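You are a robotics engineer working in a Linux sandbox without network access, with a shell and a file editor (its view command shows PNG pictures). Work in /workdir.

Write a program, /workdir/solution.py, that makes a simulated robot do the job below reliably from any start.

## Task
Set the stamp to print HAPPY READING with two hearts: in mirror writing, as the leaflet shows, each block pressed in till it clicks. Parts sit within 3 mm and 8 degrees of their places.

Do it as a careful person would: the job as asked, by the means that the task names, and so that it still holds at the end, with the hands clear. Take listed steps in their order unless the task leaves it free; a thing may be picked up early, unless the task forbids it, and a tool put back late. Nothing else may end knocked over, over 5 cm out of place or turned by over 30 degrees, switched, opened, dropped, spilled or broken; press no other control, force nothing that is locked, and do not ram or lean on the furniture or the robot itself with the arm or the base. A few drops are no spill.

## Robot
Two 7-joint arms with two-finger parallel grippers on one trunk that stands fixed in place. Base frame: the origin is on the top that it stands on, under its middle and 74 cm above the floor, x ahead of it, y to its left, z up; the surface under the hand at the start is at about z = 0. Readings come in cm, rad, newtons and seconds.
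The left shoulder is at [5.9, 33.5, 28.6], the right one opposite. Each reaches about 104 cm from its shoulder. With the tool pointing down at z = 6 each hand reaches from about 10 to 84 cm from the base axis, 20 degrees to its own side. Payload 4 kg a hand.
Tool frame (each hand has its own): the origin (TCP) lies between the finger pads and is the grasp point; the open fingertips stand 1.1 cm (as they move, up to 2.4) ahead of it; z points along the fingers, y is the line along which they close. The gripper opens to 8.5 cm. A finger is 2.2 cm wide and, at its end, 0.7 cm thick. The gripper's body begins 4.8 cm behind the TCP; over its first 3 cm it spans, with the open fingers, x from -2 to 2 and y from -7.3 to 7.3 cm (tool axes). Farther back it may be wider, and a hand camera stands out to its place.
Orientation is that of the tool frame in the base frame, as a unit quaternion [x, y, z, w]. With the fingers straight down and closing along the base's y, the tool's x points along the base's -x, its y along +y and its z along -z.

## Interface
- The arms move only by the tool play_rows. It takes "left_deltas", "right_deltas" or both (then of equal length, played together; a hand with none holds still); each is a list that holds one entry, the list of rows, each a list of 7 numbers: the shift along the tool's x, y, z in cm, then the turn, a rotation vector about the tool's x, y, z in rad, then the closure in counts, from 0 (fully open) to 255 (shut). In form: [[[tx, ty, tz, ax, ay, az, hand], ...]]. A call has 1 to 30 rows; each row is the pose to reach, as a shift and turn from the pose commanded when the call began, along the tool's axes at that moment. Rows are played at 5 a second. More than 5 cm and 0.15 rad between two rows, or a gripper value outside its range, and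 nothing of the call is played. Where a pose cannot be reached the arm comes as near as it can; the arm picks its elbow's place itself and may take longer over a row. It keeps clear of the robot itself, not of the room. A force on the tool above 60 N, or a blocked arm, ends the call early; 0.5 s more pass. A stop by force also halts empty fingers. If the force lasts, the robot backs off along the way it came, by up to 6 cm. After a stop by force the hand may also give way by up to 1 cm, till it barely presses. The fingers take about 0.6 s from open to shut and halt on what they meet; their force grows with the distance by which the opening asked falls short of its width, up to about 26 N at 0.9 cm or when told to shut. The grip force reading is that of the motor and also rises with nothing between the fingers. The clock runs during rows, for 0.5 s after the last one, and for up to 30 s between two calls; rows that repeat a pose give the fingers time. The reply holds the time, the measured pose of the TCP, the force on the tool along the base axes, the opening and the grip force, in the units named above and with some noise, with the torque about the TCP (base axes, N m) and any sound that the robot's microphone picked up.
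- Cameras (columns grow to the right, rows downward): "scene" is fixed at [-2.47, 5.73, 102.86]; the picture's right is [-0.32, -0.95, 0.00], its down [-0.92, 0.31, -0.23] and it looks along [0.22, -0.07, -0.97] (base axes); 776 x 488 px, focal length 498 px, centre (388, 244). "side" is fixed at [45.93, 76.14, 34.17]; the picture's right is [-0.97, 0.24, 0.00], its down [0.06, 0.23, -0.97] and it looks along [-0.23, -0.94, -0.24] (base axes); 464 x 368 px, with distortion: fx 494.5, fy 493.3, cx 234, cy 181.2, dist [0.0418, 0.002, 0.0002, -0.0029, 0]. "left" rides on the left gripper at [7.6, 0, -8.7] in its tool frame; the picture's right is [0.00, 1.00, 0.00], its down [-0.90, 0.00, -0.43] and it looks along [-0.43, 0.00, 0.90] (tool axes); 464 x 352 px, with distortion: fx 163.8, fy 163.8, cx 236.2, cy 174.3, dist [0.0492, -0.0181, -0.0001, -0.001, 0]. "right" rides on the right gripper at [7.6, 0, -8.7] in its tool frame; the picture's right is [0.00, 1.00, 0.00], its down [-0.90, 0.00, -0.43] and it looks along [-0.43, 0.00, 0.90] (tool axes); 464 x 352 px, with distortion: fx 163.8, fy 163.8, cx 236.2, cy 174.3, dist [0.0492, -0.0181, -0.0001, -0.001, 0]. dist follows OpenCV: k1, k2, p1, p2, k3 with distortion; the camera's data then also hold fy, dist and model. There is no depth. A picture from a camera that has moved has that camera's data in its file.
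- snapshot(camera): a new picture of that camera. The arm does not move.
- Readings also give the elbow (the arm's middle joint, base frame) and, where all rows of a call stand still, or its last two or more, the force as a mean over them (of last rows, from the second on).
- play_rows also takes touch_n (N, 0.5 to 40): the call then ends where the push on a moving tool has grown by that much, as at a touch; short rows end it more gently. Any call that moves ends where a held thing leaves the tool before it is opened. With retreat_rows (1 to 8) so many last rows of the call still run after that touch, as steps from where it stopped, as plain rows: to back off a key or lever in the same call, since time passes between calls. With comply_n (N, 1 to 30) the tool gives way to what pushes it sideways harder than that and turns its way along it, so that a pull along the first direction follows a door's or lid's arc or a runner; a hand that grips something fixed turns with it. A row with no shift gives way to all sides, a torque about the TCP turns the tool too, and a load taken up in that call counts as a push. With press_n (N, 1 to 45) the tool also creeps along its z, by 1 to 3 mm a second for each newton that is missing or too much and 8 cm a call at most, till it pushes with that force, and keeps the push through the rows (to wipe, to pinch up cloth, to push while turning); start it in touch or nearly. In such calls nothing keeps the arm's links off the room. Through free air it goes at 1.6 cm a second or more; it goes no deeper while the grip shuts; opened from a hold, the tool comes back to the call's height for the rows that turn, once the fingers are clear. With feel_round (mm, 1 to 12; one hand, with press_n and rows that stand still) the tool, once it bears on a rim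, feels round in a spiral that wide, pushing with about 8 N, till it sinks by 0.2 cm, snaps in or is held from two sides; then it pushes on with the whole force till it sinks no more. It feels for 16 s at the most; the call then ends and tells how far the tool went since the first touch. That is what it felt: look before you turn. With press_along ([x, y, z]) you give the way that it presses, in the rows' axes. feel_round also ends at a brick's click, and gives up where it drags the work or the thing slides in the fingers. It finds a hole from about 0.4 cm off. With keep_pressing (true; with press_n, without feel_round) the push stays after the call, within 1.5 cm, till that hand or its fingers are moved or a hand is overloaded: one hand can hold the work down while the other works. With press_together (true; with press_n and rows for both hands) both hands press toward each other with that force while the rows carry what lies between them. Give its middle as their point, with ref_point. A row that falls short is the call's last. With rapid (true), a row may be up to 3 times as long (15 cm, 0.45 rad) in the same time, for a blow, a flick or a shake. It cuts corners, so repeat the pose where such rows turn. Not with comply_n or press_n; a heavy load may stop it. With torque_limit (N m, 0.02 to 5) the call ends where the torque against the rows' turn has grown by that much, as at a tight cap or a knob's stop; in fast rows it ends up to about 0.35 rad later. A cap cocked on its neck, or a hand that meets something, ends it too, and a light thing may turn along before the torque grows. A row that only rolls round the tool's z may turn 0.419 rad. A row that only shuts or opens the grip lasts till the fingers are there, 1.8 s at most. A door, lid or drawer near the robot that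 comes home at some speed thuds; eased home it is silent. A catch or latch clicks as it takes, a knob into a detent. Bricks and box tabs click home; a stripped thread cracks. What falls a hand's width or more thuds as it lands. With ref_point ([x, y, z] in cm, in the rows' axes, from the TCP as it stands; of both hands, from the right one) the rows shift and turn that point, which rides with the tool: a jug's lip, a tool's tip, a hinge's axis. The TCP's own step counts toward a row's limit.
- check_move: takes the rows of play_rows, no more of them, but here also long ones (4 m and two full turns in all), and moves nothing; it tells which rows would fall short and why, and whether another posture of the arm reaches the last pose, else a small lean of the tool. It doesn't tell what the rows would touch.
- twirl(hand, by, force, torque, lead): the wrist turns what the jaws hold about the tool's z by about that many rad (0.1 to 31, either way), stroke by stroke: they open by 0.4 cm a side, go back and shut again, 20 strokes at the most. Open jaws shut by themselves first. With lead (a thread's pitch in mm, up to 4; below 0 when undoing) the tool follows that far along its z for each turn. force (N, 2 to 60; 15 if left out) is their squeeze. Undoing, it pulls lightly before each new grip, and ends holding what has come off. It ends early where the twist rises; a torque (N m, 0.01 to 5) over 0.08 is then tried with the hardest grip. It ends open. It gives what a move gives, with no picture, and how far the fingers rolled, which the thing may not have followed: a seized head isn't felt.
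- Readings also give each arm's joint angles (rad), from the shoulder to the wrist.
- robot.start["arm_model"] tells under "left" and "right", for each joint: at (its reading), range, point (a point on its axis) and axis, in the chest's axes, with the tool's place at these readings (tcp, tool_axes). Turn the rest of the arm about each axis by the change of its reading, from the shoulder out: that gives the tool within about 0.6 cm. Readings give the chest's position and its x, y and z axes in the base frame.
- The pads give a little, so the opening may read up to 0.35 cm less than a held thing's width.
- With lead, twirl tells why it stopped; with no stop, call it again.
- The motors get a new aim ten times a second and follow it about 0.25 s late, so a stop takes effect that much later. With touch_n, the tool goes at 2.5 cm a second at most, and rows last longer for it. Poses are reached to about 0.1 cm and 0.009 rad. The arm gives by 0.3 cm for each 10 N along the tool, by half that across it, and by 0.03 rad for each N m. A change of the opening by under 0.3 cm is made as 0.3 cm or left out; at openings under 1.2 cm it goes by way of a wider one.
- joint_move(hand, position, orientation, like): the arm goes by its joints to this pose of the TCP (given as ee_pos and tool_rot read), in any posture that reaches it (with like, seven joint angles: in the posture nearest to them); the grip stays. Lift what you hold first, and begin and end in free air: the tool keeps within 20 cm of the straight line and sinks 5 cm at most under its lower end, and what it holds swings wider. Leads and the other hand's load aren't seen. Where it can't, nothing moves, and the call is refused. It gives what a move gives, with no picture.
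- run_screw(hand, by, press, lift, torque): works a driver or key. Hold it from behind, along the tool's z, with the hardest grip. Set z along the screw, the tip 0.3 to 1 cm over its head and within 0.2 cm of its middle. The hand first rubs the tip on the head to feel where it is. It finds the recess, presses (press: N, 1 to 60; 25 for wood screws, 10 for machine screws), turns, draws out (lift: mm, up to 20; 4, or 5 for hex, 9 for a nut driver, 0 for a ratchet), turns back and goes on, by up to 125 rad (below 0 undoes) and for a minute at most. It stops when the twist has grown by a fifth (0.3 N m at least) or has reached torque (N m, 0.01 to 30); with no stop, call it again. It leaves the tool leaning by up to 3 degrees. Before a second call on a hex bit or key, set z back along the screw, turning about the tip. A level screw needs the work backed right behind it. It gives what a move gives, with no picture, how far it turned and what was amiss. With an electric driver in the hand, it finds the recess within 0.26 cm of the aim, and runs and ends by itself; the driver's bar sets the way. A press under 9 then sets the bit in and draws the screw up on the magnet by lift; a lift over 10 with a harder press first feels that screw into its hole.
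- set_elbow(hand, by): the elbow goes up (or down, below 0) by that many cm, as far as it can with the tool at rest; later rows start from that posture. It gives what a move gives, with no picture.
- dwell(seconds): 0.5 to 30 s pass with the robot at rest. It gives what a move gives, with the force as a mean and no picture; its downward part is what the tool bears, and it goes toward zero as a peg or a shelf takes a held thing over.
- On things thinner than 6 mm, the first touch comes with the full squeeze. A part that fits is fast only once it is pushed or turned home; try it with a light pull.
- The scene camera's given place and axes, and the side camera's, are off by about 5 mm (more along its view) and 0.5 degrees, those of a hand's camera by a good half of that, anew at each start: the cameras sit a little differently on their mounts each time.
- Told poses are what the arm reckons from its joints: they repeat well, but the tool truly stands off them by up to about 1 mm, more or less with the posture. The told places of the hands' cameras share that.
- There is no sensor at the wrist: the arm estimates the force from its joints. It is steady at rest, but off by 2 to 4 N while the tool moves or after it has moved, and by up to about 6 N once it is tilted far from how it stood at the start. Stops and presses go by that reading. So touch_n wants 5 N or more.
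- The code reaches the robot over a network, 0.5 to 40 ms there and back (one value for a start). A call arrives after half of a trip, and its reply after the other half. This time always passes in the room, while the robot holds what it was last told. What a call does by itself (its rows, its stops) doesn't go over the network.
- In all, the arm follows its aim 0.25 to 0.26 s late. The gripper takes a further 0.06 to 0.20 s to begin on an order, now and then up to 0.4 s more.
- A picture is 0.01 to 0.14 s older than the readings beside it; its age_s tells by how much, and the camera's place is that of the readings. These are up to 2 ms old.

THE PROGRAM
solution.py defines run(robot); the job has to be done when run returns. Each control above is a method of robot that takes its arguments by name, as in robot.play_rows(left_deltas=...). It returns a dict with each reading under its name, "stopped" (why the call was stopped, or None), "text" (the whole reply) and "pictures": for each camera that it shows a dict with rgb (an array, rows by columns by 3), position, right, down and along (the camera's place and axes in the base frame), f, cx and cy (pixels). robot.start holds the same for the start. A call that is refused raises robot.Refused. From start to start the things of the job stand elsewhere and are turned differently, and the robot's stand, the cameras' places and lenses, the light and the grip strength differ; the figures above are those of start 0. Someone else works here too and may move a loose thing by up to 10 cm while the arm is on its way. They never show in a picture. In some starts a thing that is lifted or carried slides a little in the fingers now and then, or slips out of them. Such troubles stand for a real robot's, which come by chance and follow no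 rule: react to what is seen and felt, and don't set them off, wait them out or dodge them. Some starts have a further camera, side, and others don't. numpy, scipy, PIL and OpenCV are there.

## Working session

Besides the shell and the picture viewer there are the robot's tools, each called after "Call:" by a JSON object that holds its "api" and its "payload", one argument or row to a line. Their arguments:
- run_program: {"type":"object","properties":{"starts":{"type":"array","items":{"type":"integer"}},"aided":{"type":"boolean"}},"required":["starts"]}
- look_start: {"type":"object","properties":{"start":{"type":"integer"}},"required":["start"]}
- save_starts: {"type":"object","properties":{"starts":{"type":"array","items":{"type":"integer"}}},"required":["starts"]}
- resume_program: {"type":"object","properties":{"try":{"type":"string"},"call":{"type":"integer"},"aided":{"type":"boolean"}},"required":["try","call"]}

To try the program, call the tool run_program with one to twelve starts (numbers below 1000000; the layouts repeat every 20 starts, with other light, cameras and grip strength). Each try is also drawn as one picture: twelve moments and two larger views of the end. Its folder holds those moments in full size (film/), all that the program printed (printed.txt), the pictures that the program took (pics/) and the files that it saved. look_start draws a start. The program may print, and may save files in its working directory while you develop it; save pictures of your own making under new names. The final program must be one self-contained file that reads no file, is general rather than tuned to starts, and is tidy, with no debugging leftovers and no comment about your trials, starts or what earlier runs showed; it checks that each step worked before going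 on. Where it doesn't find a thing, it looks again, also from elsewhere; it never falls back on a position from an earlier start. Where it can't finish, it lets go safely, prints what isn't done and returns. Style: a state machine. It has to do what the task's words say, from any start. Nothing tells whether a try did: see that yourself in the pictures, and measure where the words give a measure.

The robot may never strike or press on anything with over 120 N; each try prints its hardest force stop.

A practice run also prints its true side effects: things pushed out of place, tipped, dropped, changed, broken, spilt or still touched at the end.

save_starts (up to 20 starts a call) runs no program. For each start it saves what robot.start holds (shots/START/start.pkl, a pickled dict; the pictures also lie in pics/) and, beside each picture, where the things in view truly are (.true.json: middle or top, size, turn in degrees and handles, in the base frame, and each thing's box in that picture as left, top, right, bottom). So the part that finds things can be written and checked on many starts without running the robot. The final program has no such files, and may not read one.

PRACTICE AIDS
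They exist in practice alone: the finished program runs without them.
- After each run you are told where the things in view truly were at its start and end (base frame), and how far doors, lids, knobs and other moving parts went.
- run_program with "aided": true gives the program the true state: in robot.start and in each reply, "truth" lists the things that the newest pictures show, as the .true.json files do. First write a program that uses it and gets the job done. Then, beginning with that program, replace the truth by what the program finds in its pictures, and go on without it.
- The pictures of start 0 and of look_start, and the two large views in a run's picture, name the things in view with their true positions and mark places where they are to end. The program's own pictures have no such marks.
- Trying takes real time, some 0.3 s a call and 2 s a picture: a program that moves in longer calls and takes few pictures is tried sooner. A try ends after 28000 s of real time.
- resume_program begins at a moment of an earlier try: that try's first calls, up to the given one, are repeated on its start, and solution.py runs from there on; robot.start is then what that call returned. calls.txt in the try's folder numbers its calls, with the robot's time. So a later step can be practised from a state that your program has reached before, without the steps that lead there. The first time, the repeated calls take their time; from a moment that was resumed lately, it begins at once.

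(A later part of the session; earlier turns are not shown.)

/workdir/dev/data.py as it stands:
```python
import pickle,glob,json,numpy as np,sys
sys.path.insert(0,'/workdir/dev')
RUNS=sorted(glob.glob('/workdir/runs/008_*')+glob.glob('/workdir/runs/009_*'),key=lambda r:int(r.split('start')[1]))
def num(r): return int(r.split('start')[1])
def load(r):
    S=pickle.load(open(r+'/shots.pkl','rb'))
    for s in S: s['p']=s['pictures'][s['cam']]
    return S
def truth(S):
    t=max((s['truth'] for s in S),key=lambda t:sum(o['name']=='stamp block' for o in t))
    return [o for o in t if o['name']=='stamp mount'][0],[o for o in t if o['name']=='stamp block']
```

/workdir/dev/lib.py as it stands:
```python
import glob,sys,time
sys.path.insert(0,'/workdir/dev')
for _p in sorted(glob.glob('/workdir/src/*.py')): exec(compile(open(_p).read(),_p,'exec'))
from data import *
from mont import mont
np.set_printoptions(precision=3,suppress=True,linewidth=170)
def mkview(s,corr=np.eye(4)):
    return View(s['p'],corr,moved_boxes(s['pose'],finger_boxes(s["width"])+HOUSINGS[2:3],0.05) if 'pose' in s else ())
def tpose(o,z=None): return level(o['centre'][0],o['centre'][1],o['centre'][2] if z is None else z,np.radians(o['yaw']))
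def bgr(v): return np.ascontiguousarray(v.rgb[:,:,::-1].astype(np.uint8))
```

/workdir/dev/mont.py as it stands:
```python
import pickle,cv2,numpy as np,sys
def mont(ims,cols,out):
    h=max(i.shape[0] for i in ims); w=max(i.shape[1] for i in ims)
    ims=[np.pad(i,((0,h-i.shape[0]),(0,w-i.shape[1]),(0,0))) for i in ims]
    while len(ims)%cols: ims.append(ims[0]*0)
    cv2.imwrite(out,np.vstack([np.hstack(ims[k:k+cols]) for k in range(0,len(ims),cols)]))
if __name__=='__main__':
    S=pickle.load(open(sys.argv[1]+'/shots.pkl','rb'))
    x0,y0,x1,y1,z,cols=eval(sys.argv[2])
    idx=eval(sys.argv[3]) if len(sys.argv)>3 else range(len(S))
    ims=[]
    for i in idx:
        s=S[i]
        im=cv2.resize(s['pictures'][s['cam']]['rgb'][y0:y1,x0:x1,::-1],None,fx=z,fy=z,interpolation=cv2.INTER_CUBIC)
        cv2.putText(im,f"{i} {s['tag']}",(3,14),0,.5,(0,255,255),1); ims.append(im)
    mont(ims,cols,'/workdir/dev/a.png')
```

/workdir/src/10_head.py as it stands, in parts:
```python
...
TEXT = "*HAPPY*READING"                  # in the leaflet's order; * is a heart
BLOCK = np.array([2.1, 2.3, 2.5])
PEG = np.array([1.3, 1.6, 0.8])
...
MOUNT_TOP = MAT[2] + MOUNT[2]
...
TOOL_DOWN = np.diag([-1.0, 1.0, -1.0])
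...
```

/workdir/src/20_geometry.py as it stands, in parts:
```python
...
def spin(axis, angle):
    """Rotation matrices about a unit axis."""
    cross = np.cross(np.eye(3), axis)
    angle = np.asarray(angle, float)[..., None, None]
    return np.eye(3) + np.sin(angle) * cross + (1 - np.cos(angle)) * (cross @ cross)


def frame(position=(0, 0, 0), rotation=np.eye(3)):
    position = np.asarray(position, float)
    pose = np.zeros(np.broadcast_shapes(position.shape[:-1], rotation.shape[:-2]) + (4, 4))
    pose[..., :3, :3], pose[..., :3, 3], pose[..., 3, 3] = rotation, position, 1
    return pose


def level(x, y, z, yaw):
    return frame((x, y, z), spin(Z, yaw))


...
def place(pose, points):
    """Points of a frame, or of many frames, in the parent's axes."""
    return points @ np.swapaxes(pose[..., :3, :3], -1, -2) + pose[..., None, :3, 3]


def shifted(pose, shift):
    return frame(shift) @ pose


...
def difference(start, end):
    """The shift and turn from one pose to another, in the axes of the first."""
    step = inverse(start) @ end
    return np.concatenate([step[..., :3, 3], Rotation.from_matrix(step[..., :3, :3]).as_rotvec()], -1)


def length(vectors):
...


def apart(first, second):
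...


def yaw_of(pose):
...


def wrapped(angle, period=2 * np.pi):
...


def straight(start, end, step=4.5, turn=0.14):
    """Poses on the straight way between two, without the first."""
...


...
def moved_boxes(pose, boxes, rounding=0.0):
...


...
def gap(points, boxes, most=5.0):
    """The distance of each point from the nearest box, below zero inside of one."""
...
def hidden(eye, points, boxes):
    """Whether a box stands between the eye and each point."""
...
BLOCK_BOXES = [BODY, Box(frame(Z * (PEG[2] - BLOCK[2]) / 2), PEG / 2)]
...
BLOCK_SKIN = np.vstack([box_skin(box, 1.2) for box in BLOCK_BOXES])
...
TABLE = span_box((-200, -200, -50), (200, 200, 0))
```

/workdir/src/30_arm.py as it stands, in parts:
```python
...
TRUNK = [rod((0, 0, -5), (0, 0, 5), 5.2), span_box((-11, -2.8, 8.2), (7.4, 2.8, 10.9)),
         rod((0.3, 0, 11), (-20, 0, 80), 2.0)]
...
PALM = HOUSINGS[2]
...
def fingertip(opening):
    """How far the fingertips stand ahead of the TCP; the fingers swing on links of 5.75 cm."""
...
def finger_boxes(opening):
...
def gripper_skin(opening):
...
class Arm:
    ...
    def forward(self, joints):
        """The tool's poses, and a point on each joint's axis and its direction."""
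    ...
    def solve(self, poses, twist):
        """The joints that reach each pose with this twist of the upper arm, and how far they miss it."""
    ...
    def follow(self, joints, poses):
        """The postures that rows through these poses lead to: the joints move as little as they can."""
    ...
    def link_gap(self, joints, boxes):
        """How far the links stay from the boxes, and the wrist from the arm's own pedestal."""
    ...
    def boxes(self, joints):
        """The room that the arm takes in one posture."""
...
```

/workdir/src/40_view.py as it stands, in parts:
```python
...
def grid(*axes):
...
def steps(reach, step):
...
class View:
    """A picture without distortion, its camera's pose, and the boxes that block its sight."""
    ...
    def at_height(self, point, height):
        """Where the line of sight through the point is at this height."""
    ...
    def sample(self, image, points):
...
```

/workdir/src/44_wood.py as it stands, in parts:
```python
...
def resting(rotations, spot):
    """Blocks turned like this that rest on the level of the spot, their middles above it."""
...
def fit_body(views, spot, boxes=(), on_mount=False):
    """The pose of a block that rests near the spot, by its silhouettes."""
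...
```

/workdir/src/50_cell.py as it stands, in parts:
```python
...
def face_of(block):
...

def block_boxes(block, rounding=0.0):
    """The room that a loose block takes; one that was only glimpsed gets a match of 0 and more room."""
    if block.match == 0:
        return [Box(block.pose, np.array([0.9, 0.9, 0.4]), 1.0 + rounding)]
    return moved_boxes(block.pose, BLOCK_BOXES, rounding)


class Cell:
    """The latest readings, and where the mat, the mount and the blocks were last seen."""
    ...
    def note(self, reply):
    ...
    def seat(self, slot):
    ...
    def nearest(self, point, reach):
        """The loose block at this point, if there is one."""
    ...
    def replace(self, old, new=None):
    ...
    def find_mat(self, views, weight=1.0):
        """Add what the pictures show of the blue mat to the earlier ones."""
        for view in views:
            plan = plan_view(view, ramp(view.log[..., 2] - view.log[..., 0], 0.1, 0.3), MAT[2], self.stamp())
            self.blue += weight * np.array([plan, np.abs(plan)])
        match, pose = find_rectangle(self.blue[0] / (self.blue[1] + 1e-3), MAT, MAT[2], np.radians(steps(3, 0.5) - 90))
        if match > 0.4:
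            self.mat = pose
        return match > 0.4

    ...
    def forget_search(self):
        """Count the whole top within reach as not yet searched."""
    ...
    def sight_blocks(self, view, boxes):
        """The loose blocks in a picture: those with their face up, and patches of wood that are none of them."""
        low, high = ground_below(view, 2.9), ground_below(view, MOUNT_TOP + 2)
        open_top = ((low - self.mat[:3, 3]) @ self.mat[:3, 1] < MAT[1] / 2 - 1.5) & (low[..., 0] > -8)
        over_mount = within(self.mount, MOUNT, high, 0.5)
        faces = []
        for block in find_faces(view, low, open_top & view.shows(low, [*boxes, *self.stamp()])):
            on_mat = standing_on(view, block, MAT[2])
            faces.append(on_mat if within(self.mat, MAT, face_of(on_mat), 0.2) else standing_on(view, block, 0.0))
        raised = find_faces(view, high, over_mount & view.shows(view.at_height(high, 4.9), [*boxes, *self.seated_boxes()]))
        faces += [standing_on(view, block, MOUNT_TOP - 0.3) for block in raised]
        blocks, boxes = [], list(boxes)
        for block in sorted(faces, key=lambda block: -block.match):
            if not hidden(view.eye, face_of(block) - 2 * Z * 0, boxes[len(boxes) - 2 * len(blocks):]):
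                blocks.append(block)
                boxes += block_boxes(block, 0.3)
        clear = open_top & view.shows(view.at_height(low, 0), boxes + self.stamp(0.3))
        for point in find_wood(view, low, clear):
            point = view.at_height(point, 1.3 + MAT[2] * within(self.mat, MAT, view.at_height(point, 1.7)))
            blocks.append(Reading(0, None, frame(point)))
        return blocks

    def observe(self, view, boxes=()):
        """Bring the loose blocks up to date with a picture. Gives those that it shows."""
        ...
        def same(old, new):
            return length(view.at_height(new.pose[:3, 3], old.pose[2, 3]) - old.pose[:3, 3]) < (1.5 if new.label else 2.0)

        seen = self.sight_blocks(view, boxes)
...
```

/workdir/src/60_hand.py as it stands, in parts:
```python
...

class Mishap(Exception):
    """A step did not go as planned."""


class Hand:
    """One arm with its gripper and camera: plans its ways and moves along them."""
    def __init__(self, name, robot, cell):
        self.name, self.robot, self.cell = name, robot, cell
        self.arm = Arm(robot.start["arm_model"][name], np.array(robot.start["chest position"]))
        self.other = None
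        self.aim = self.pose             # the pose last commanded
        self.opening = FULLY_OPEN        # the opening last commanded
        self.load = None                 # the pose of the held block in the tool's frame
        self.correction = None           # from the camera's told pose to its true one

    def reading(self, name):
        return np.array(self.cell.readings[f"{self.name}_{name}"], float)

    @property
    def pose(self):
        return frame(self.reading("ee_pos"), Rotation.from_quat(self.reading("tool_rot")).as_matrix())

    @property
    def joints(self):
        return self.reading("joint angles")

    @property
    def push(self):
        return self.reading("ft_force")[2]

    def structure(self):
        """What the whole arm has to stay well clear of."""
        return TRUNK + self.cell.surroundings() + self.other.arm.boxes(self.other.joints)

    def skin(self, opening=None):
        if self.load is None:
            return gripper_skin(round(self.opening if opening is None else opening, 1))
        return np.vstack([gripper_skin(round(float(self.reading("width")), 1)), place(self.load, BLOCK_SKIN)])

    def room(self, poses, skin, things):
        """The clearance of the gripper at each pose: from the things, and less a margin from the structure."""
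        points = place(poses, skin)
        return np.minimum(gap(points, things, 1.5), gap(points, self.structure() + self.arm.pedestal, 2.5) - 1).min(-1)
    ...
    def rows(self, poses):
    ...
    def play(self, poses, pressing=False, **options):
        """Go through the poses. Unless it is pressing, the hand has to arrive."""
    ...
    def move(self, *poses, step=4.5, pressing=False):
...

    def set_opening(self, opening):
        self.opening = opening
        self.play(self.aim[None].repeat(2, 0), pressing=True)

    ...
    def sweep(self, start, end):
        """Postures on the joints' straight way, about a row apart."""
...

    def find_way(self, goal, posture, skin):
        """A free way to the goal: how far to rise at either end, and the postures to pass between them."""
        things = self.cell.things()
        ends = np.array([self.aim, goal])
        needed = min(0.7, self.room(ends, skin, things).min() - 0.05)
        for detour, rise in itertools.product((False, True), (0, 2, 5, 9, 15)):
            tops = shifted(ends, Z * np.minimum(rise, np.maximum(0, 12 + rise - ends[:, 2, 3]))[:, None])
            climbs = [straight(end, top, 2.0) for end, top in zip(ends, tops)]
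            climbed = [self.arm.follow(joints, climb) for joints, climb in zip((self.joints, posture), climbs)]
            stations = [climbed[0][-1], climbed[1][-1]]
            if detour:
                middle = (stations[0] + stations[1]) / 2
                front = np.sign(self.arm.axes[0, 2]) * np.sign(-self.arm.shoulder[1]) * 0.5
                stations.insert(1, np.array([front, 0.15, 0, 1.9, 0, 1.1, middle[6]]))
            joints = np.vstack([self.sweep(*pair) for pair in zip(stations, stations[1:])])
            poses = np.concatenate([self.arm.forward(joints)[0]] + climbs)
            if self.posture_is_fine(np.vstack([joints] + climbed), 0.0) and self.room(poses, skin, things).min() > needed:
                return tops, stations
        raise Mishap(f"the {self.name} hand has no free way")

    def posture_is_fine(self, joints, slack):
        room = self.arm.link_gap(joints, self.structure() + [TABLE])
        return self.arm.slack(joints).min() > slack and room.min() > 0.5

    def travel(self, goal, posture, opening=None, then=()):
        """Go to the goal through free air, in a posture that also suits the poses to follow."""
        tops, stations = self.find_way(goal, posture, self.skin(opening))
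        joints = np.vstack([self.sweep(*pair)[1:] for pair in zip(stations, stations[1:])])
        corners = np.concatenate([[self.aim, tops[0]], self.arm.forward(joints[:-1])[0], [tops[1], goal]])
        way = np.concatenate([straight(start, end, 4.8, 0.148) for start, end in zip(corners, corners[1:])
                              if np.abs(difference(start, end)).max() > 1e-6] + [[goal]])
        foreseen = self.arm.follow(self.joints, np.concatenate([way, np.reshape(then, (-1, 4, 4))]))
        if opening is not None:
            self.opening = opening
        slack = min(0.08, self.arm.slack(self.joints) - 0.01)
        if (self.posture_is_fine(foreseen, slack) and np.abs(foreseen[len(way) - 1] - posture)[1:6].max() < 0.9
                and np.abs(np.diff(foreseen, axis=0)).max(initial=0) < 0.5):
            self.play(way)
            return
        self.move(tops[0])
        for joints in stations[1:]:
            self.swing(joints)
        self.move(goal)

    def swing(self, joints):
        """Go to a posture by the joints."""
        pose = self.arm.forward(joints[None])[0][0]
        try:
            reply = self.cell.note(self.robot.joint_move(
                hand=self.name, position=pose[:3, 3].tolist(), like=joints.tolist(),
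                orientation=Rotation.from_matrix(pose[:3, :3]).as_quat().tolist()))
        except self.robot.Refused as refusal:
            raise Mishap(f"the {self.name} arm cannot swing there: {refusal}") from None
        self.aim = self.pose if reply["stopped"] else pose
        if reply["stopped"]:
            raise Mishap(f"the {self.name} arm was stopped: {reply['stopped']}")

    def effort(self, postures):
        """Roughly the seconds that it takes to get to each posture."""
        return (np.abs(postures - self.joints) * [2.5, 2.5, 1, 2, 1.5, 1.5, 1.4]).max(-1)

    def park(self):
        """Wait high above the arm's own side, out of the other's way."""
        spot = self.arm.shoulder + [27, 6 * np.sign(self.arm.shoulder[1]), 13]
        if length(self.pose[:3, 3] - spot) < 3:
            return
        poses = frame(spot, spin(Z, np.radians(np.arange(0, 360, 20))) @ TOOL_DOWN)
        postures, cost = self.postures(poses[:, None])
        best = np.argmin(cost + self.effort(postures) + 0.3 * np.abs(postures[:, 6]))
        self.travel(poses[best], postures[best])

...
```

```bash
cd /workdir && python3 - <<'E'
s=open('src/50_cell.py').read()
s=s.replace('''            if not hidden(view.eye, face_of(block) - 2 * Z * 0, boxes[len(boxes) - 2 * len(blocks):]):
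''','''            if not any(in_line(view, face_of(block), face_of(other), 1.5) for other in blocks):
''')
s=s.replace('''            return length(view.at_height(new.pose[:3, 3], old.pose[2, 3]) - old.pose[:3, 3]) < (1.5 if new.label else 2.0)
''','''            return in_line(view, new.pose[:3, 3], old.pose[:3, 3], 1.5 if new.label else 2.0)
''')
s=s.replace('''def block_boxes(''','''def in_line(view, point, other, reach):
    """Whether the line of sight through one point passes the other."""
    return length(view.at_height(point, other[2]) - other) < reach


def block_boxes(''')
s=s.replace("steps(3, 0.5) - 90","steps(2, 0.5) - 90")
open('src/50_cell.py','w').write(s)

s=open('src/60_hand.py').read()
s=s.replace('''class Mishap(Exception):''','''CLEAR_HEIGHT = 6.0      # above the mount, its blocks and whatever lies about


class Mishap(Exception):''')
s=s.replace("self.correction = None           #","self.correction = np.eye(4)      #")
s=s.replace('''    def structure(self):''','''    @property
    def width(self):
        return float(self.reading("width"))

    def load_boxes(self):
        return [] if self.load is None else moved_boxes(self.pose @ self.load, BLOCK_BOXES, 0.3)

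    def view(self, picture):
        fingers = moved_boxes(self.pose, finger_boxes(self.width) + [PALM], 0.05)
        return View(picture, self.correction, fingers + TRUNK + self.arm.pedestal + self.other.arm.boxes(self.other.joints))

    def snapshot(self):
        reply = self.robot.snapshot(camera=self.name)
        record(self, reply)  #DBG
        return self.view(self.cell.note(reply)["pictures"][self.name])

    def structure(self):''')
s=s.replace('''gripper_skin(round(float(self.reading("width")), 1))''','''gripper_skin(round(self.width, 1))''')
a=s.index('    def find_way('); b=s.index('    def swing(')
s=s[:a]+'''    def posture_is_fine(self, joints, slack):
        room = self.arm.link_gap(joints, self.structure() + [TABLE])
        return self.arm.slack(joints).min() > slack and room.min() > 0.5

    def ways(self, goal, posture, skin):
        """Ways to try: the poses above either end, and the postures to pass between them."""
        ends = np.array([self.aim, goal])
        lowest = place(ends, skin)[..., 2].min(1)
        for detour, height in itertools.product((False, True), CLEAR_HEIGHT + np.array([0, 3, 7, 12, 19])):
            tops = shifted(ends, Z * np.maximum(0, height - lowest)[:, None])
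            climbed = [self.arm.follow(joints, straight(end, top, 2.0))
                       for joints, end, top in zip((self.joints, posture), ends, tops)]
            stations = [climbed[0][-1], climbed[1][-1]]
            if detour:
                front = np.sign(self.arm.axes[0, 2]) * np.sign(-self.arm.shoulder[1]) * 0.5
                stations.insert(1, np.array([front, 0.15, 0, 1.9, 0, 1.1, (stations[0][6] + stations[1][6]) / 2]))
            if self.posture_is_fine(np.vstack(climbed), 0.0):
                yield tops, stations

    def travel(self, goal, posture, opening=None, then=()):
        """Go to the goal through free air, in a posture that also suits the poses to follow."""
        self.other.park()
        self.resume()
        skin, things = self.skin(opening), self.cell.things()
        needed = min(0.7, self.room(np.array([self.aim, goal]), skin, things).min() - 0.05)
        slack = min(0.08, self.arm.slack(self.joints) - 0.01)

        def free(poses):
            return self.room(poses, skin, things).min() > needed

        for tops, stations in self.ways(goal, posture, skin):
            joints = np.vstack([stations[:1]] + [self.sweep(*pair)[1:] for pair in zip(stations, stations[1:])])
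            swung = self.arm.forward(joints)[0]
            lowest = place(swung, skin)[..., 2].min(1)
            even = np.linspace(lowest[0], lowest[-1], len(lowest)) if len(stations) == 2 else np.maximum(lowest, CLEAR_HEIGHT)
            corners = np.concatenate([[self.aim, tops[0]], shifted(swung, Z * (even - lowest)[:, None])[1:-1], [tops[1], goal]])
            way = np.concatenate([straight(start, end, 4.8, 0.148) for start, end in zip(corners, corners[1:])
                                  if np.abs(difference(start, end)).max() > 1e-6] + [[goal]])
            foreseen = self.arm.follow(self.joints, np.concatenate([way, np.reshape(then, (-1, 4, 4))]))
            by_rows = (self.posture_is_fine(foreseen, slack) and np.abs(foreseen[len(way) - 1] - posture)[1:6].max() < 0.9
                       and np.abs(np.diff(foreseen, axis=0)).max(initial=0) < 0.5 and free(way))
            if by_rows or (lowest.min() > CLEAR_HEIGHT - 0.7 and self.posture_is_fine(joints, 0.0) and free(swung)):
                break
        else:
            raise Mishap(f"the {self.name} hand has no free way")
        self.opening = self.opening if opening is None else opening
        if by_rows:
            self.play(way)
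            return
        self.move(tops[0])
        for joints in stations[1:]:
            self.swing(joints)
        self.move(goal, goal)

'''+s[b:]
s=s.replace('''    def set_opening(self, opening):''','''    def resume(self):
        """In free air, take up the measured pose where the commanded one has been lost track of."""
        if apart(self.aim, self.pose) > 0.15:
            self.aim = self.pose

    def touch(self, goal, force):
        """Go straight toward the goal till the push grows by this much. Gives how far short it stopped."""
        reply = self.cell.note(self.robot.play_rows(**self.rows(straight(self.aim, goal, 0.5)), touch_n=force))
        self.aim = self.pose if reply["stopped"] else goal
        return apart(self.pose, goal)

    def set_opening(self, opening):''')
s=s.replace('''        if length(self.pose[:3, 3] - spot) < 3:
            return
''','''        if length(self.pose[:3, 3] - spot) < 3 or self.load is not None:
            return
''')
s=s.replace('''        self.other.park()
        self.resume()''','''        self.resume()''')
open('src/60_hand.py','w').write(s)
E
cat > src/70_plan.py <<'E'


# ---------------------------------------------------------------- choosing a grip and a place

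WOOD_MIDDLE = WOOD[0].pose[:3, 3]
APPROACH = 4.5
STEEPEST = np.cos(np.radians(62))

Grip = namedtuple("Grip", "tool axis width opening angle cost")     # the tool's pose in the block's frame
Plan = namedtuple("Plan", "cost hand block grip posture goal goal_posture")


def possible_grips():
    """All ways to take a block by two of its wooden sides, the firmest being the cheapest."""
    grips = []
    for quarter, angle, depth, shift in itertools.product(range(4), range(-165, 181, 15), (-0.1, 0.25, 0.6),
                                                          (0, 0.25, -0.25, 0.6, -0.6, 1.2, -1.2)):
        rotation = spin(Z, quarter * np.pi / 2) @ TOOL_DOWN @ spin(Y, np.radians(angle))
        axis, width = (X, BLOCK[0]) if quarter % 2 else (Y, BLOCK[1])
        side = grid(steps(1.0, 0.1), steps(0.6, 0.1)).reshape(-1, 2) @ [np.cross(axis, Z), Z] @ rotation
        area = 0.01 * ((np.abs(side[:, 0] - shift) < 1.1) & (side[:, 2] < depth)).sum()
        if area > 0.6:
            tool = frame(WOOD_MIDDLE, rotation) @ frame((shift, 0, depth - fingertip(width)))
            cost = 2.5 / area + 0.6 * abs(shift)
            grips += [Grip(tool, axis, width, width + 1.9, angle, cost), Grip(tool, axis, width, width + 0.8, angle, cost + 1)]
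    return grips


GRIPS = possible_grips()
GRIP_TOOLS = np.array([grip.tool for grip in GRIPS])


def backed_off(poses):
    return poses @ frame(-APPROACH * Z)


def clearance(hand, poses, grip, things, opening):
    """The least room around the fingers while they come, shut or open, and go, at each pose."""
    tries = ((poses, grip.width), (poses, opening), (poses @ frame(-1.5 * Z), opening), (backed_off(poses), opening))
    return np.min([hand.room(pose, gripper_skin(round(width, 1)), things) for pose, width in tries], 0)


def workable_grips(hand, block, upright_only):
    """The grips by which this hand can take the block where it lies, with their costs and postures."""
    tools = block.pose @ GRIP_TOOLS
    usable = (-tools[:, 2, 2] > STEEPEST) & (np.abs(tools[:, 2, 1]) < 0.5)
    things = [box for box in hand.cell.things(block) if gap(block.pose[None, :3, 3], [box], 20)[0] < 18]
    kinds = {}
    for k in np.flatnonzero(usable):
        if not upright_only or (GRIPS[k].angle == 0 and GRIPS[k].axis is Y):
            kinds.setdefault((*tools[k, :3, :3].round(3).ravel(), GRIPS[k].opening), []).append(k)
    options = []
    for members in kinds.values():
        poses, grip = tools[members], GRIPS[members[0]]
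        postures, reach = hand.postures(np.array([[backed_off(poses[0]), poses[0], shifted(poses[0], APPROACH * Z)]]))
        if np.isfinite(reach[0]):
            room = clearance(hand, poses, grip, things, grip.opening)
            cost = reach[0] + 0.25 * hand.effort(postures[0]) + 3 * (1 + poses[0, 2, 2]) + 5 * np.maximum(0, 0.5 - room)
            options += [(cost[n] + GRIPS[k].cost, GRIPS[k], postures[0]) for n, k in enumerate(members) if room[n] > 0.17]
    return sorted(options, key=lambda option: option[0])


def hover_above(tool):
    return shifted(tool, (CLEAR_HEIGHT - MOUNT_TOP + PEG[2]) * Z)


def plan_setting(hand, block, slot):
    """The best way for this hand to take an upright block straight to its socket."""
    cell, plans = hand.cell, []
    options = workable_grips(hand, block, True)
    for turn in (0, np.pi)[:1 + (block.label in REVERSIBLE)] if options else ():
        goal = cell.seat(slot) @ level(0, 0, 0, turn)
        tools = np.array([goal @ grip.tool for _, grip, _ in options])
        postures, reach = hand.postures(np.stack([hover_above(tools), tools], 1))
        for (cost, grip, posture), tool, goal_posture, goal_cost in zip(options, tools, postures, reach):
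            room = clearance(hand, tool[None], grip, cell.things(block), grip.width + 0.8)[0]
            if np.isfinite(goal_cost) and room > 0.05:
                cost += goal_cost + 0.2 * np.abs(goal_posture - posture).max() + 6 * max(0, 0.3 - room)
                plans.append(Plan(cost, hand, block, grip, posture, goal, goal_posture))
    return min(plans, key=lambda plan: plan.cost, default=None)


def free_spots(cell, block, count=5):
    """Some places on the mat with much room around them, within easy reach of both arms."""
    spots = place(cell.mat, grid(steps(28, 2), np.arange(-12, 8, 2.0), [0]).reshape(-1, 3))
    room = gap(spots + Z, cell.things(block)[2:], 9.0)
    worth = room - 0.12 * np.abs(spots[:, 1]) - 0.3 * np.maximum(0, 26 - spots[:, 0]) - 100 * (room < 3.5)
    chosen = []
    for _ in range(count):
        chosen.append(spots[worth.argmax()])
        worth -= 20 * (length(spots - chosen[-1]) < 9)
    return np.array(chosen)


def plan_putting(hand, grip, rotation, spots, posture, block=None):
    """The cost, the block's pose and the arm's posture for the best way to put a block down turned like this."""
    yaws = spin(Z, np.radians(np.arange(0, 360, 30)))
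    goals = np.concatenate([resting(yaws @ rotation, spot) for spot in spots])
    tools, things = goals @ grip.tool, hand.cell.things(block)
    postures, cost = hand.postures(np.stack([shifted(tools, APPROACH * Z), tools, backed_off(tools)], 1))
    room = np.minimum(clearance(hand, tools, grip, things[2:], grip.width + 0.8),
                      gap(place(goals, BLOCK_SKIN), things[2:]).min(1))
    cost += 0.4 * np.abs(postures - posture).max(1) + 2 * np.maximum(0, 1.5 - room) + np.repeat(range(len(spots)), len(yaws)) / 4
    cost[room < 0.6] = np.inf
    return cost.min(), goals[cost.argmin()], postures[cost.argmin()]


def rest_options(grip):
    """How a block in this grip can be put down: the quarter turns that it is then from upright, and its rotation."""
    for quarters in (0, 1, -1, 2):
        rotation = spin(grip.axis, quarters * np.pi / 2)
        tool = resting(rotation, np.zeros(3)) @ grip.tool
        if -tool[2, 2] > STEEPEST and place(tool, gripper_skin(round(grip.width, 1)))[:, 2].min() > 0.2:
            yield abs(quarters), rotation, tool


def plan_staging(hand, block):
    """The best way for this hand to move a block to a free place, as near to upright as it can."""
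    moves, spots = [], free_spots(hand.cell, block)
    for cost, grip, posture in workable_grips(hand, block, False):
        moves += [(cost + 12 * quarters + 3 * (1 + tool[2, 2]), grip, posture, rotation)
                  for quarters, rotation, tool in rest_options(grip)]
    tried, plans = set(), []
    for cost, grip, posture, rotation in sorted(moves, key=lambda move: move[0]):
        kind = tuple((rotation @ grip.tool[:3, :3]).round(2).ravel())
        if kind not in tried and len(plans) < 3:
            tried.add(kind)
            goal_cost, goal, goal_posture = plan_putting(hand, grip, rotation, spots, posture, block)
            if np.isfinite(goal_cost):
                plans.append(Plan(cost + goal_cost + 10, hand, block, grip, posture, goal, goal_posture))
    return min(plans, key=lambda plan: plan.cost, default=None)
E
cat > /tmp/t5.py <<'E'
exec(open('/workdir/dev/lib.py').read())
def record(*a): pass
C=pickle.load(open('/workdir/dev/corr.pkl','rb'))
for r in RUNS:
    S=load(r); m,B=truth(S); st=pickle.load(open(f'/workdir/shots/{num(r)%20}/start.pkl','rb'))
    class R: start=st
    cell=Cell(st); H={k:Hand(k,R,cell) for k in('left','right')}; H['left'].other,H['right'].other=H['right'],H['left']
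    for h in H.values():
        poses=frame(h.arm.shoulder+[27,6*np.sign(h.arm.shoulder[1]),13],TOOL_DOWN)[None,None]; q,_=h.postures(poses); cell.readings[h.name+'_joint angles']=q[0]
    V=[]
    for s in S[1:]:
        v=mkview(s,C[num(r),s['cam']]); v.blinds+=TRUNK+H['left'].arm.pedestal+H['right'].arm.pedestal; V.append((s['tag'],v))
    cell.find_mat([View(S[0]['p'])],.05); cell.mount=tpose(m,3.4)
    if abs(wrapped(yaw_of(cell.mount)+np.pi/2))>np.pi/2: cell.mount=cell.mount@level(0,0,0,np.pi)
    cell.find_mat([v for t,v in V if t in('calib','survey')]); cell.forget_search()
    t0=time.time(); hist=[]
    for t,v in V:
        cell.observe(v); hist.append(len(cell.loose))
    out=[]
    for i,b in enumerate(B):
        x=cell.nearest(np.array(b['centre']),1.5)
        if x is None: out.append(f'MISSING {i}'); continue
        e=length(x.pose[:3,3]-b['centre'])
        if x.label!=(None if b['tilt'] else TEXT[i]) or e>.35: out.append(f'{i}:{x.label} e{e:.1f} t{b["tilt"]}')
    extra=[(x.label,x.pose[:2,3].round().tolist()) for x in cell.loose if min(length(x.pose[:3,3]-b['centre']) for b in B)>1.5]
    print(num(r),cell.mat[:2,3],np.degrees(yaw_of(cell.mat)).round(1),hist[6:],out,'extra',extra,len(cell.unseen),'%.1fs'%((time.time()-t0)/len(V)))
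    for i,b in enumerate(B):
        if b['tilt']:
            x=cell.nearest(np.array(b['centre']),1.5); W=[v for t,v in V if t==f'b{i}'][:2]
            cell.replace(x,fit_body(W,np.array([*b['centre'][:2],0]),[bx for o in cell.loose if o is not x for bx in block_boxes(o,.1)]))
    pickle.dump((cell.mat,cell.mount,[tuple(x) for x in cell.loose],cell.readings['left_joint angles'],cell.readings['right_joint angles']),open(f'/tmp/cell{num(r)}.pkl','wb'))
E
python3 /tmp/t5.py
```

```text
Traceback (most recent call last):
  File "/tmp/t5.py", line 9, in <module>
    poses=frame(h.arm.shoulder+[27,6*np.sign(h.arm.shoulder[1]),13],TOOL_DOWN)[None,None]; q,_=h.postures(poses); cell.readings[h.name+'_joint angles']=q[0]
                                                                                               ~~~~~~~~~~^^^^^^^
  File "/workdir/src/60_hand.py", line 74, in postures
    slack, room = self.arm.slack(joints), self.arm.link_gap(joints, self.structure() + [TABLE])
                                                                    ~~~~~~~~~~~~~~^^
  File "/workdir/src/60_hand.py", line 57, in structure
    return TRUNK + self.cell.surroundings() + self.other.arm.boxes(self.other.joints)
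                   ~~~~~~~~~~~~~~~~~~~~~~^^
  File "/workdir/src/50_cell.py", line 61, in surroundings
    lean = self.mat @ frame((0, MAT[1] / 2 + 0.5, -MAT[2]), spin(X, np.radians(-32)))
           ~~~~~~~~~^~~~~~~~~~~~~~~~~~~~~~~~~~~~~~~~~~~~~~~~~~~~~~~~~~~~~~~~~~~~~~~~~
ValueError: matmul: Input operand 0 does not have enough dimensions (has 0, gufunc core with signature (n?,k),(k,m?)->(n?,m?) requires 1)
```

```bash
cd /workdir && python3 - <<'E'
s=open('/tmp/t5.py').read()
s=s.replace("    for h in H.values():\n","    cell.find_mat([View(S[0]['p'])],.05)\n    for h in H.values():\n").replace("    cell.find_mat([View(S[0]['p'])],.05); cell.mount","    cell.mount")
open('/tmp/t5.py','w').write(s)
E
python3 /tmp/t5.py
cat > /tmp/t6.py <<'E'
exec(open('/workdir/dev/lib.py').read())
def mk(n):
    st=pickle.load(open(f'/workdir/shots/{n%20}/start.pkl','rb'))
    class R: start=st
    cell=Cell(st); H=[Hand(k,R,cell) for k in('left','right')]; H[0].other,H[1].other=H[1],H[0]
    cell.mat,cell.mount,L,cell.readings['left_joint angles'],cell.readings['right_joint angles']=pickle.load(open(f'/tmp/cell{n}.pkl','rb')); cell.loose=[Reading(*x) for x in L]
    return cell,H
def tilt(p): return np.degrees(np.arccos(np.clip(p[2,2],-1,1)))
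if __name__=='__main__':
  for r in RUNS:
    cell,H=mk(num(r)); out=[]; ts=[]
    for b in cell.loose:
        t=time.time()
        P=[p for h in H if b.label for p in [plan_setting(h,b,TEXT.index(b.label))] if p]
        if P: ts.append(time.time()-t); continue
        P=[p for h in H for p in [plan_staging(h,b)] if p]; p=min(P,key=lambda p:p.cost,default=None)
        out.append(f"{b.label}{b.pose[:2,3].round()} t{tilt(b.pose):.0f}: "+(f"{p.hand.name[0]} c{p.cost:.0f} tool {180-tilt(b.pose@p.grip.tool):.0f}>{180-tilt(p.goal@p.grip.tool):.0f} to t{tilt(p.goal):.0f} o{p.grip.opening:.1f}" if p else 'NONE')+f' {time.time()-t:.0f}s')
    print(num(r),'%.1fs'%np.mean(ts),out)
E
timeout 550 python3 /tmp/t6.py
```

```text
0 [34.  -5.5] -90.0 [13, 13, 13, 13, 13, 13, 13, 13, 13, 13, 13, 13, 14, 14, 14, 14, 14, 14, 14, 14, 14, 14, 14, 14] [] extra [] 225 0.6s
10 [34.   4.5] -90.0 [13, 13, 13, 13, 13, 13, 13, 13, 13, 13, 13, 13, 13, 13, 13, 13, 14, 14, 14, 14, 14, 14, 14, 14] ['9:None e0.8 t90'] extra [] 188 0.6s
21 [ 34.  -15.5] -90.0 [13, 13, 13, 13, 13, 13, 13, 13, 13, 13, 13, 13, 14, 14, 14, 14, 14, 14, 14, 14, 14, 14, 14, 14] [] extra [] 190 0.6s
22 [34.   -5.25] -90.0 [14, 14, 14, 14, 14, 14, 14, 14, 14, 14, 13, 13, 13, 13, 13, 14, 14, 14, 14, 14, 14, 14, 14, 14] ['3:None e0.7 t0'] extra [] 218 0.5s
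23 [34.   4.5] -90.0 [12, 12, 12, 12, 12, 12, 12, 12, 12, 13, 14, 14, 14, 14, 14, 14, 14, 14, 13, 13, 13, 14, 14, 14, 14, 14] [] extra [] 210 0.5s
24 [ 29.   -15.25] -90.0 [13, 14, 14, 14, 14, 14, 14, 14, 14, 14, 15, 15, 15, 15, 15, 15, 16, 15, 15, 15, 15, 15, 15, 14] [] extra [] 172 0.5s
26 [34.   -5.25] -90.0 [13, 13, 14, 14, 14, 14, 14, 14, 14, 14, 14, 14, 14, 14, 14, 15, 15, 15, 15, 15, 15, 15, 15, 15, 15, 15] [] extra [('I', [10.0, -28.0])] 194 0.5s
27 [ 34.   -15.75] -90.0 [13, 13, 13, 13, 13, 13, 13, 13, 13, 13, 13, 13, 13, 13, 13, 13, 13, 13, 14, 14, 14, 14, 14, 14, 14, 14] [] extra [] 188 0.5s
0 0.9s ['A[8. 3.] t0: r c14 tool 30>30 to t0 o4.2 2s', 'None[ 16. -39.] t60: r c26 tool 45>15 to t90 o4.2 1s']
10 1.0s ['A[26. 26.] t0: r c12 tool 15>15 to t0 o4.2 2s', 'N[ 29. -28.] t0: l c12 tool 15>15 to t0 o4.2 2s', 'None[12. 39.] t90: NONE 1s']
21 0.9s ['*[ 9. -3.] t0: l c13 tool 30>30 to t0 o4.2 2s', 'N[ 26. -28.] t0: l c13 tool 15>15 to t0 o4.0 2s', 'G[ 13. -47.] t0: r c14 tool 30>30 to t0 o4.2 2s', 'None[15.  7.] t90: r c25 tool 0>0 to t90 o4.2 1s']
22 0.9s ['R[10.  8.] t0: r c12 tool 15>15 to t0 o4.2 2s', '*[25. 29.] t0: r c13 tool 15>15 to t0 o4.2 2s', 'None[34. 14.] t0: r c12 tool 0>0 to t0 o4.0 2s', 'E[10. -9.] t0: l c14 tool 15>15 to t0 o4.0 2s', 'N[  8. -24.] t0: r c15 tool 30>30 to t0 o4.0 2s', 'P[ 23. -29.] t0: l c13 tool 15>15 to t0 o4.0 2s', 'None[ 13. -10.] t180: l c30 tool 30>60 to t90 o4.2 2s']
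23 1.0s ['A[18. 40.] t0: l c14 tool 30>30 to t0 o4.2 2s', 'R[28. 33.] t0: l c13 tool 15>15 to t0 o4.0 2s', 'P[ 24. -25.] t0: l c12 tool 15>15 to t0 o4.0 2s', 'None[16. 12.] t90: l c19 tool 45>45 to t0 o4.2 1s', 'None[ 14. -21.] t180: l c28 tool 45>45 to t90 o4.2 2s']
24 0.8s ['N[  5. -24.] t0: l c15 tool 30>30 to t0 o4.0 2s', 'A[6. 8.] t0: r c13 tool 15>15 to t0 o4.0 2s', 'P[ 15. -38.] t0: r c15 tool 30>30 to t0 o4.0 1s', 'H[ 24. -35.] t0: r c13 tool 30>30 to t0 o4.0 2s', 'I[ 28. -33.] t0: r c13 tool 15>15 to t0 o4.0 2s', 'None[ 9. 16.] t90: r c17 tool 60>30 to t0 o4.0 1s']
26 1.1s ['I[ 10. -28.] t0: l c17 tool 45>45 to t0 o4.2 2s', 'A[13. -3.] t0: l c12 tool 15>15 to t0 o4.0 2s', 'N[ 28. -40.] t0: r c13 tool 15>15 to t0 o4.0 2s', 'G[ 16. -32.] t0: l c15 tool 15>15 to t0 o4.0 2s', 'None[ 15. -25.] t90: r c27 tool 45>45 to t90 o4.0 1s', 'None[13.  5.] t180: r c29 tool 30>60 to t90 o4.2 2s']
27 0.8s ['N[ 21. -31.] t0: l c13 tool 15>15 to t0 o4.0 2s', 'P[  8. -46.] t0: r c14 tool 30>30 to t0 o4.2 1s', 'None[ 12. -13.] t180: l c29 tool 30>60 to t90 o4.0 2s', 'None[ 15. -24.] t90: l c25 tool 15>15 to t90 o4.2 1s']Traceback (most recent call last):
  File "/tmp/t5.py", line 10, in <module>
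    poses=frame(h.arm.shoulder+[27,6*np.sign(h.arm.shoulder[1]),13],TOOL_DOWN)[None,None]; q,_=h.postures(poses); cell.readings[h.name+'_joint angles']=q[0]
                                                                                               ~~~~~~~~~~^^^^^^^
  File "/workdir/src/60_hand.py", line 74, in postures
    slack, room = self.arm.slack(joints), self.arm.link_gap(joints, self.structure() + [TABLE])
                                                                    ~~~~~~~~~~~~~~^^
  File "/workdir/src/60_hand.py", line 57, in structure
    return TRUNK + self.cell.surroundings() + self.other.arm.boxes(self.other.joints)
                   ~~~~~~~~~~~~~~~~~~~~~~^^
  File "/workdir/src/50_cell.py", line 61, in surroundings
    lean = self.mat @ frame((0, MAT[1] / 2 + 0.5, -MAT[2]), spin(X, np.radians(-32)))
           ~~~~~~~~~^~~~~~~~~~~~~~~~~~~~~~~~~~~~~~~~~~~~~~~~~~~~~~~~~~~~~~~~~~~~~~~~~
ValueError: matmul: Input operand 0 does not have enough dimensions (has 0, gufunc core with signature (n?,k),(k,m?)->(n?,m?) requires 1)
Traceback (most recent call last):
  File "/tmp/t6.py", line 11, in <module>
    cell,H=mk(num(r)); out=[]; ts=[]
           ~~^^^^^^^^
  File "/tmp/t6.py", line 6, in mk
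    cell.mat,cell.mount,L,cell.readings['left_joint angles'],cell.readings['right_joint angles']=pickle.load(open(f'/tmp/cell{n}.pkl','rb')); cell.loose=[Reading(*x) for x in L]
                                                                                                             ~~~~^^^^^^^^^^^^^^^^^^^^^^^^^^
FileNotFoundError: [Errno 2] No such file or directory: '/tmp/cell28.pkl'
```

```bash
cd /workdir && cat > /tmp/t7.py <<'E'
__name__='x'; exec(open('/tmp/t6.py').read())
cell,H=mk(10); L,R=H
print('lens',R.arm.upper,R.arm.fore,R.arm.wrist,R.arm.limits.T)
print('parked',L.joints,R.joints); print(L.arm.forward(L.joints[None])[1][0][[3,5]],L.arm.forward(L.joints[None])[0][0][:3,3])
for p in((26,26),(28,33),(18,40),(20,20)):
    j,miss=R.arm.solve(frame([*p,4.4],TOOL_DOWN)[None],np.zeros(1)); pts=R.arm.forward(j)[1][0]
    print(p,j,miss,pts[[3,5]].ravel(),[R.arm.link_gap(j,[b]).round(1)[0] for b in R.structure()])
b=cell.nearest(np.array([11.4,38.6,1]),2); print(b.pose)
S=load([r for r in RUNS if num(r)==28][0]); v=View(S[0]['p']); print(v.sample(v.log,np.array([[40,30,.8],[25,-25,.8],[45,-20,.8],[10,20,0],[30,55,0.]]))@[-1,0,1])
E
python3 /tmp/t7.py
```

```text
lens 42.081323648383496 31.445002782636223 30.95000807754337 [[-3.054 -2.199 -3.054  0.035 -3.054 -2.042 -3.054]
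 [ 3.054  2.199  3.054  2.531  3.054  2.042  3.054]]
parked [-0.224 -0.088  0.     1.595  0.     1.636 -2.917] [-0.223 -0.088  0.     1.594  0.     1.636 -2.918]
[[ 2.269 32.701 70.511]
 [32.999 39.031 72.54 ]] [32.997 39.018 41.59 ]
(26, 26) [[1.242 0.996 0.    1.113 0.    1.032 1.9  ]] [0.] [17.92   0.251 51.475 26.017 26.004 35.35 ] [np.float64(8.0), np.float64(8.0), np.float64(8.0), np.float64(8.0), np.float64(8.0), np.float64(8.0), np.float64(8.0), np.float64(8.0), np.float64(8.0), np.float64(8.0), np.float64(1.5)]
(28, 33) [[1.247 1.203 0.    0.637 0.    1.302 1.894]] [0.] [19.002  4.064 43.715 28.017 33.004 35.35 ] [np.float64(8.0), np.float64(8.0), np.float64(8.0), np.float64(8.0), np.float64(8.0), np.float64(8.0), np.float64(8.0), np.float64(8.0), np.float64(8.0), np.float64(8.0), np.float64(-1.5)]
(18, 40) [[1.406 1.456 0.    0.055 0.    1.619 1.735]] [0.564] [13.387  8.151 33.433 17.886 39.216 35.307] [np.float64(8.0), np.float64(8.0), np.float64(8.0), np.float64(8.0), np.float64(8.0), np.float64(3.2), np.float64(0.5), np.float64(-0.5), np.float64(8.0), np.float64(8.0), np.float64(0.5)]
(20, 20) [[1.31  0.847 0.    1.46  0.    0.835 1.831]] [0.] [14.648 -2.672 56.462 20.017 20.005 35.35 ] [np.float64(8.0), np.float64(8.0), np.float64(8.0), np.float64(8.0), np.float64(8.0), np.float64(8.0), np.float64(7.2), np.float64(7.5), np.float64(8.0), np.float64(8.0), np.float64(7.5)]
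[[ 0.     0.194  0.981 11.506]
 [-0.     0.981 -0.194 38.528]
 [-1.     0.     0.     1.05 ]
 [ 0.     0.     0.     1.   ]]
[-0.019  0.515  0.491 -0.041 -0.095]
```

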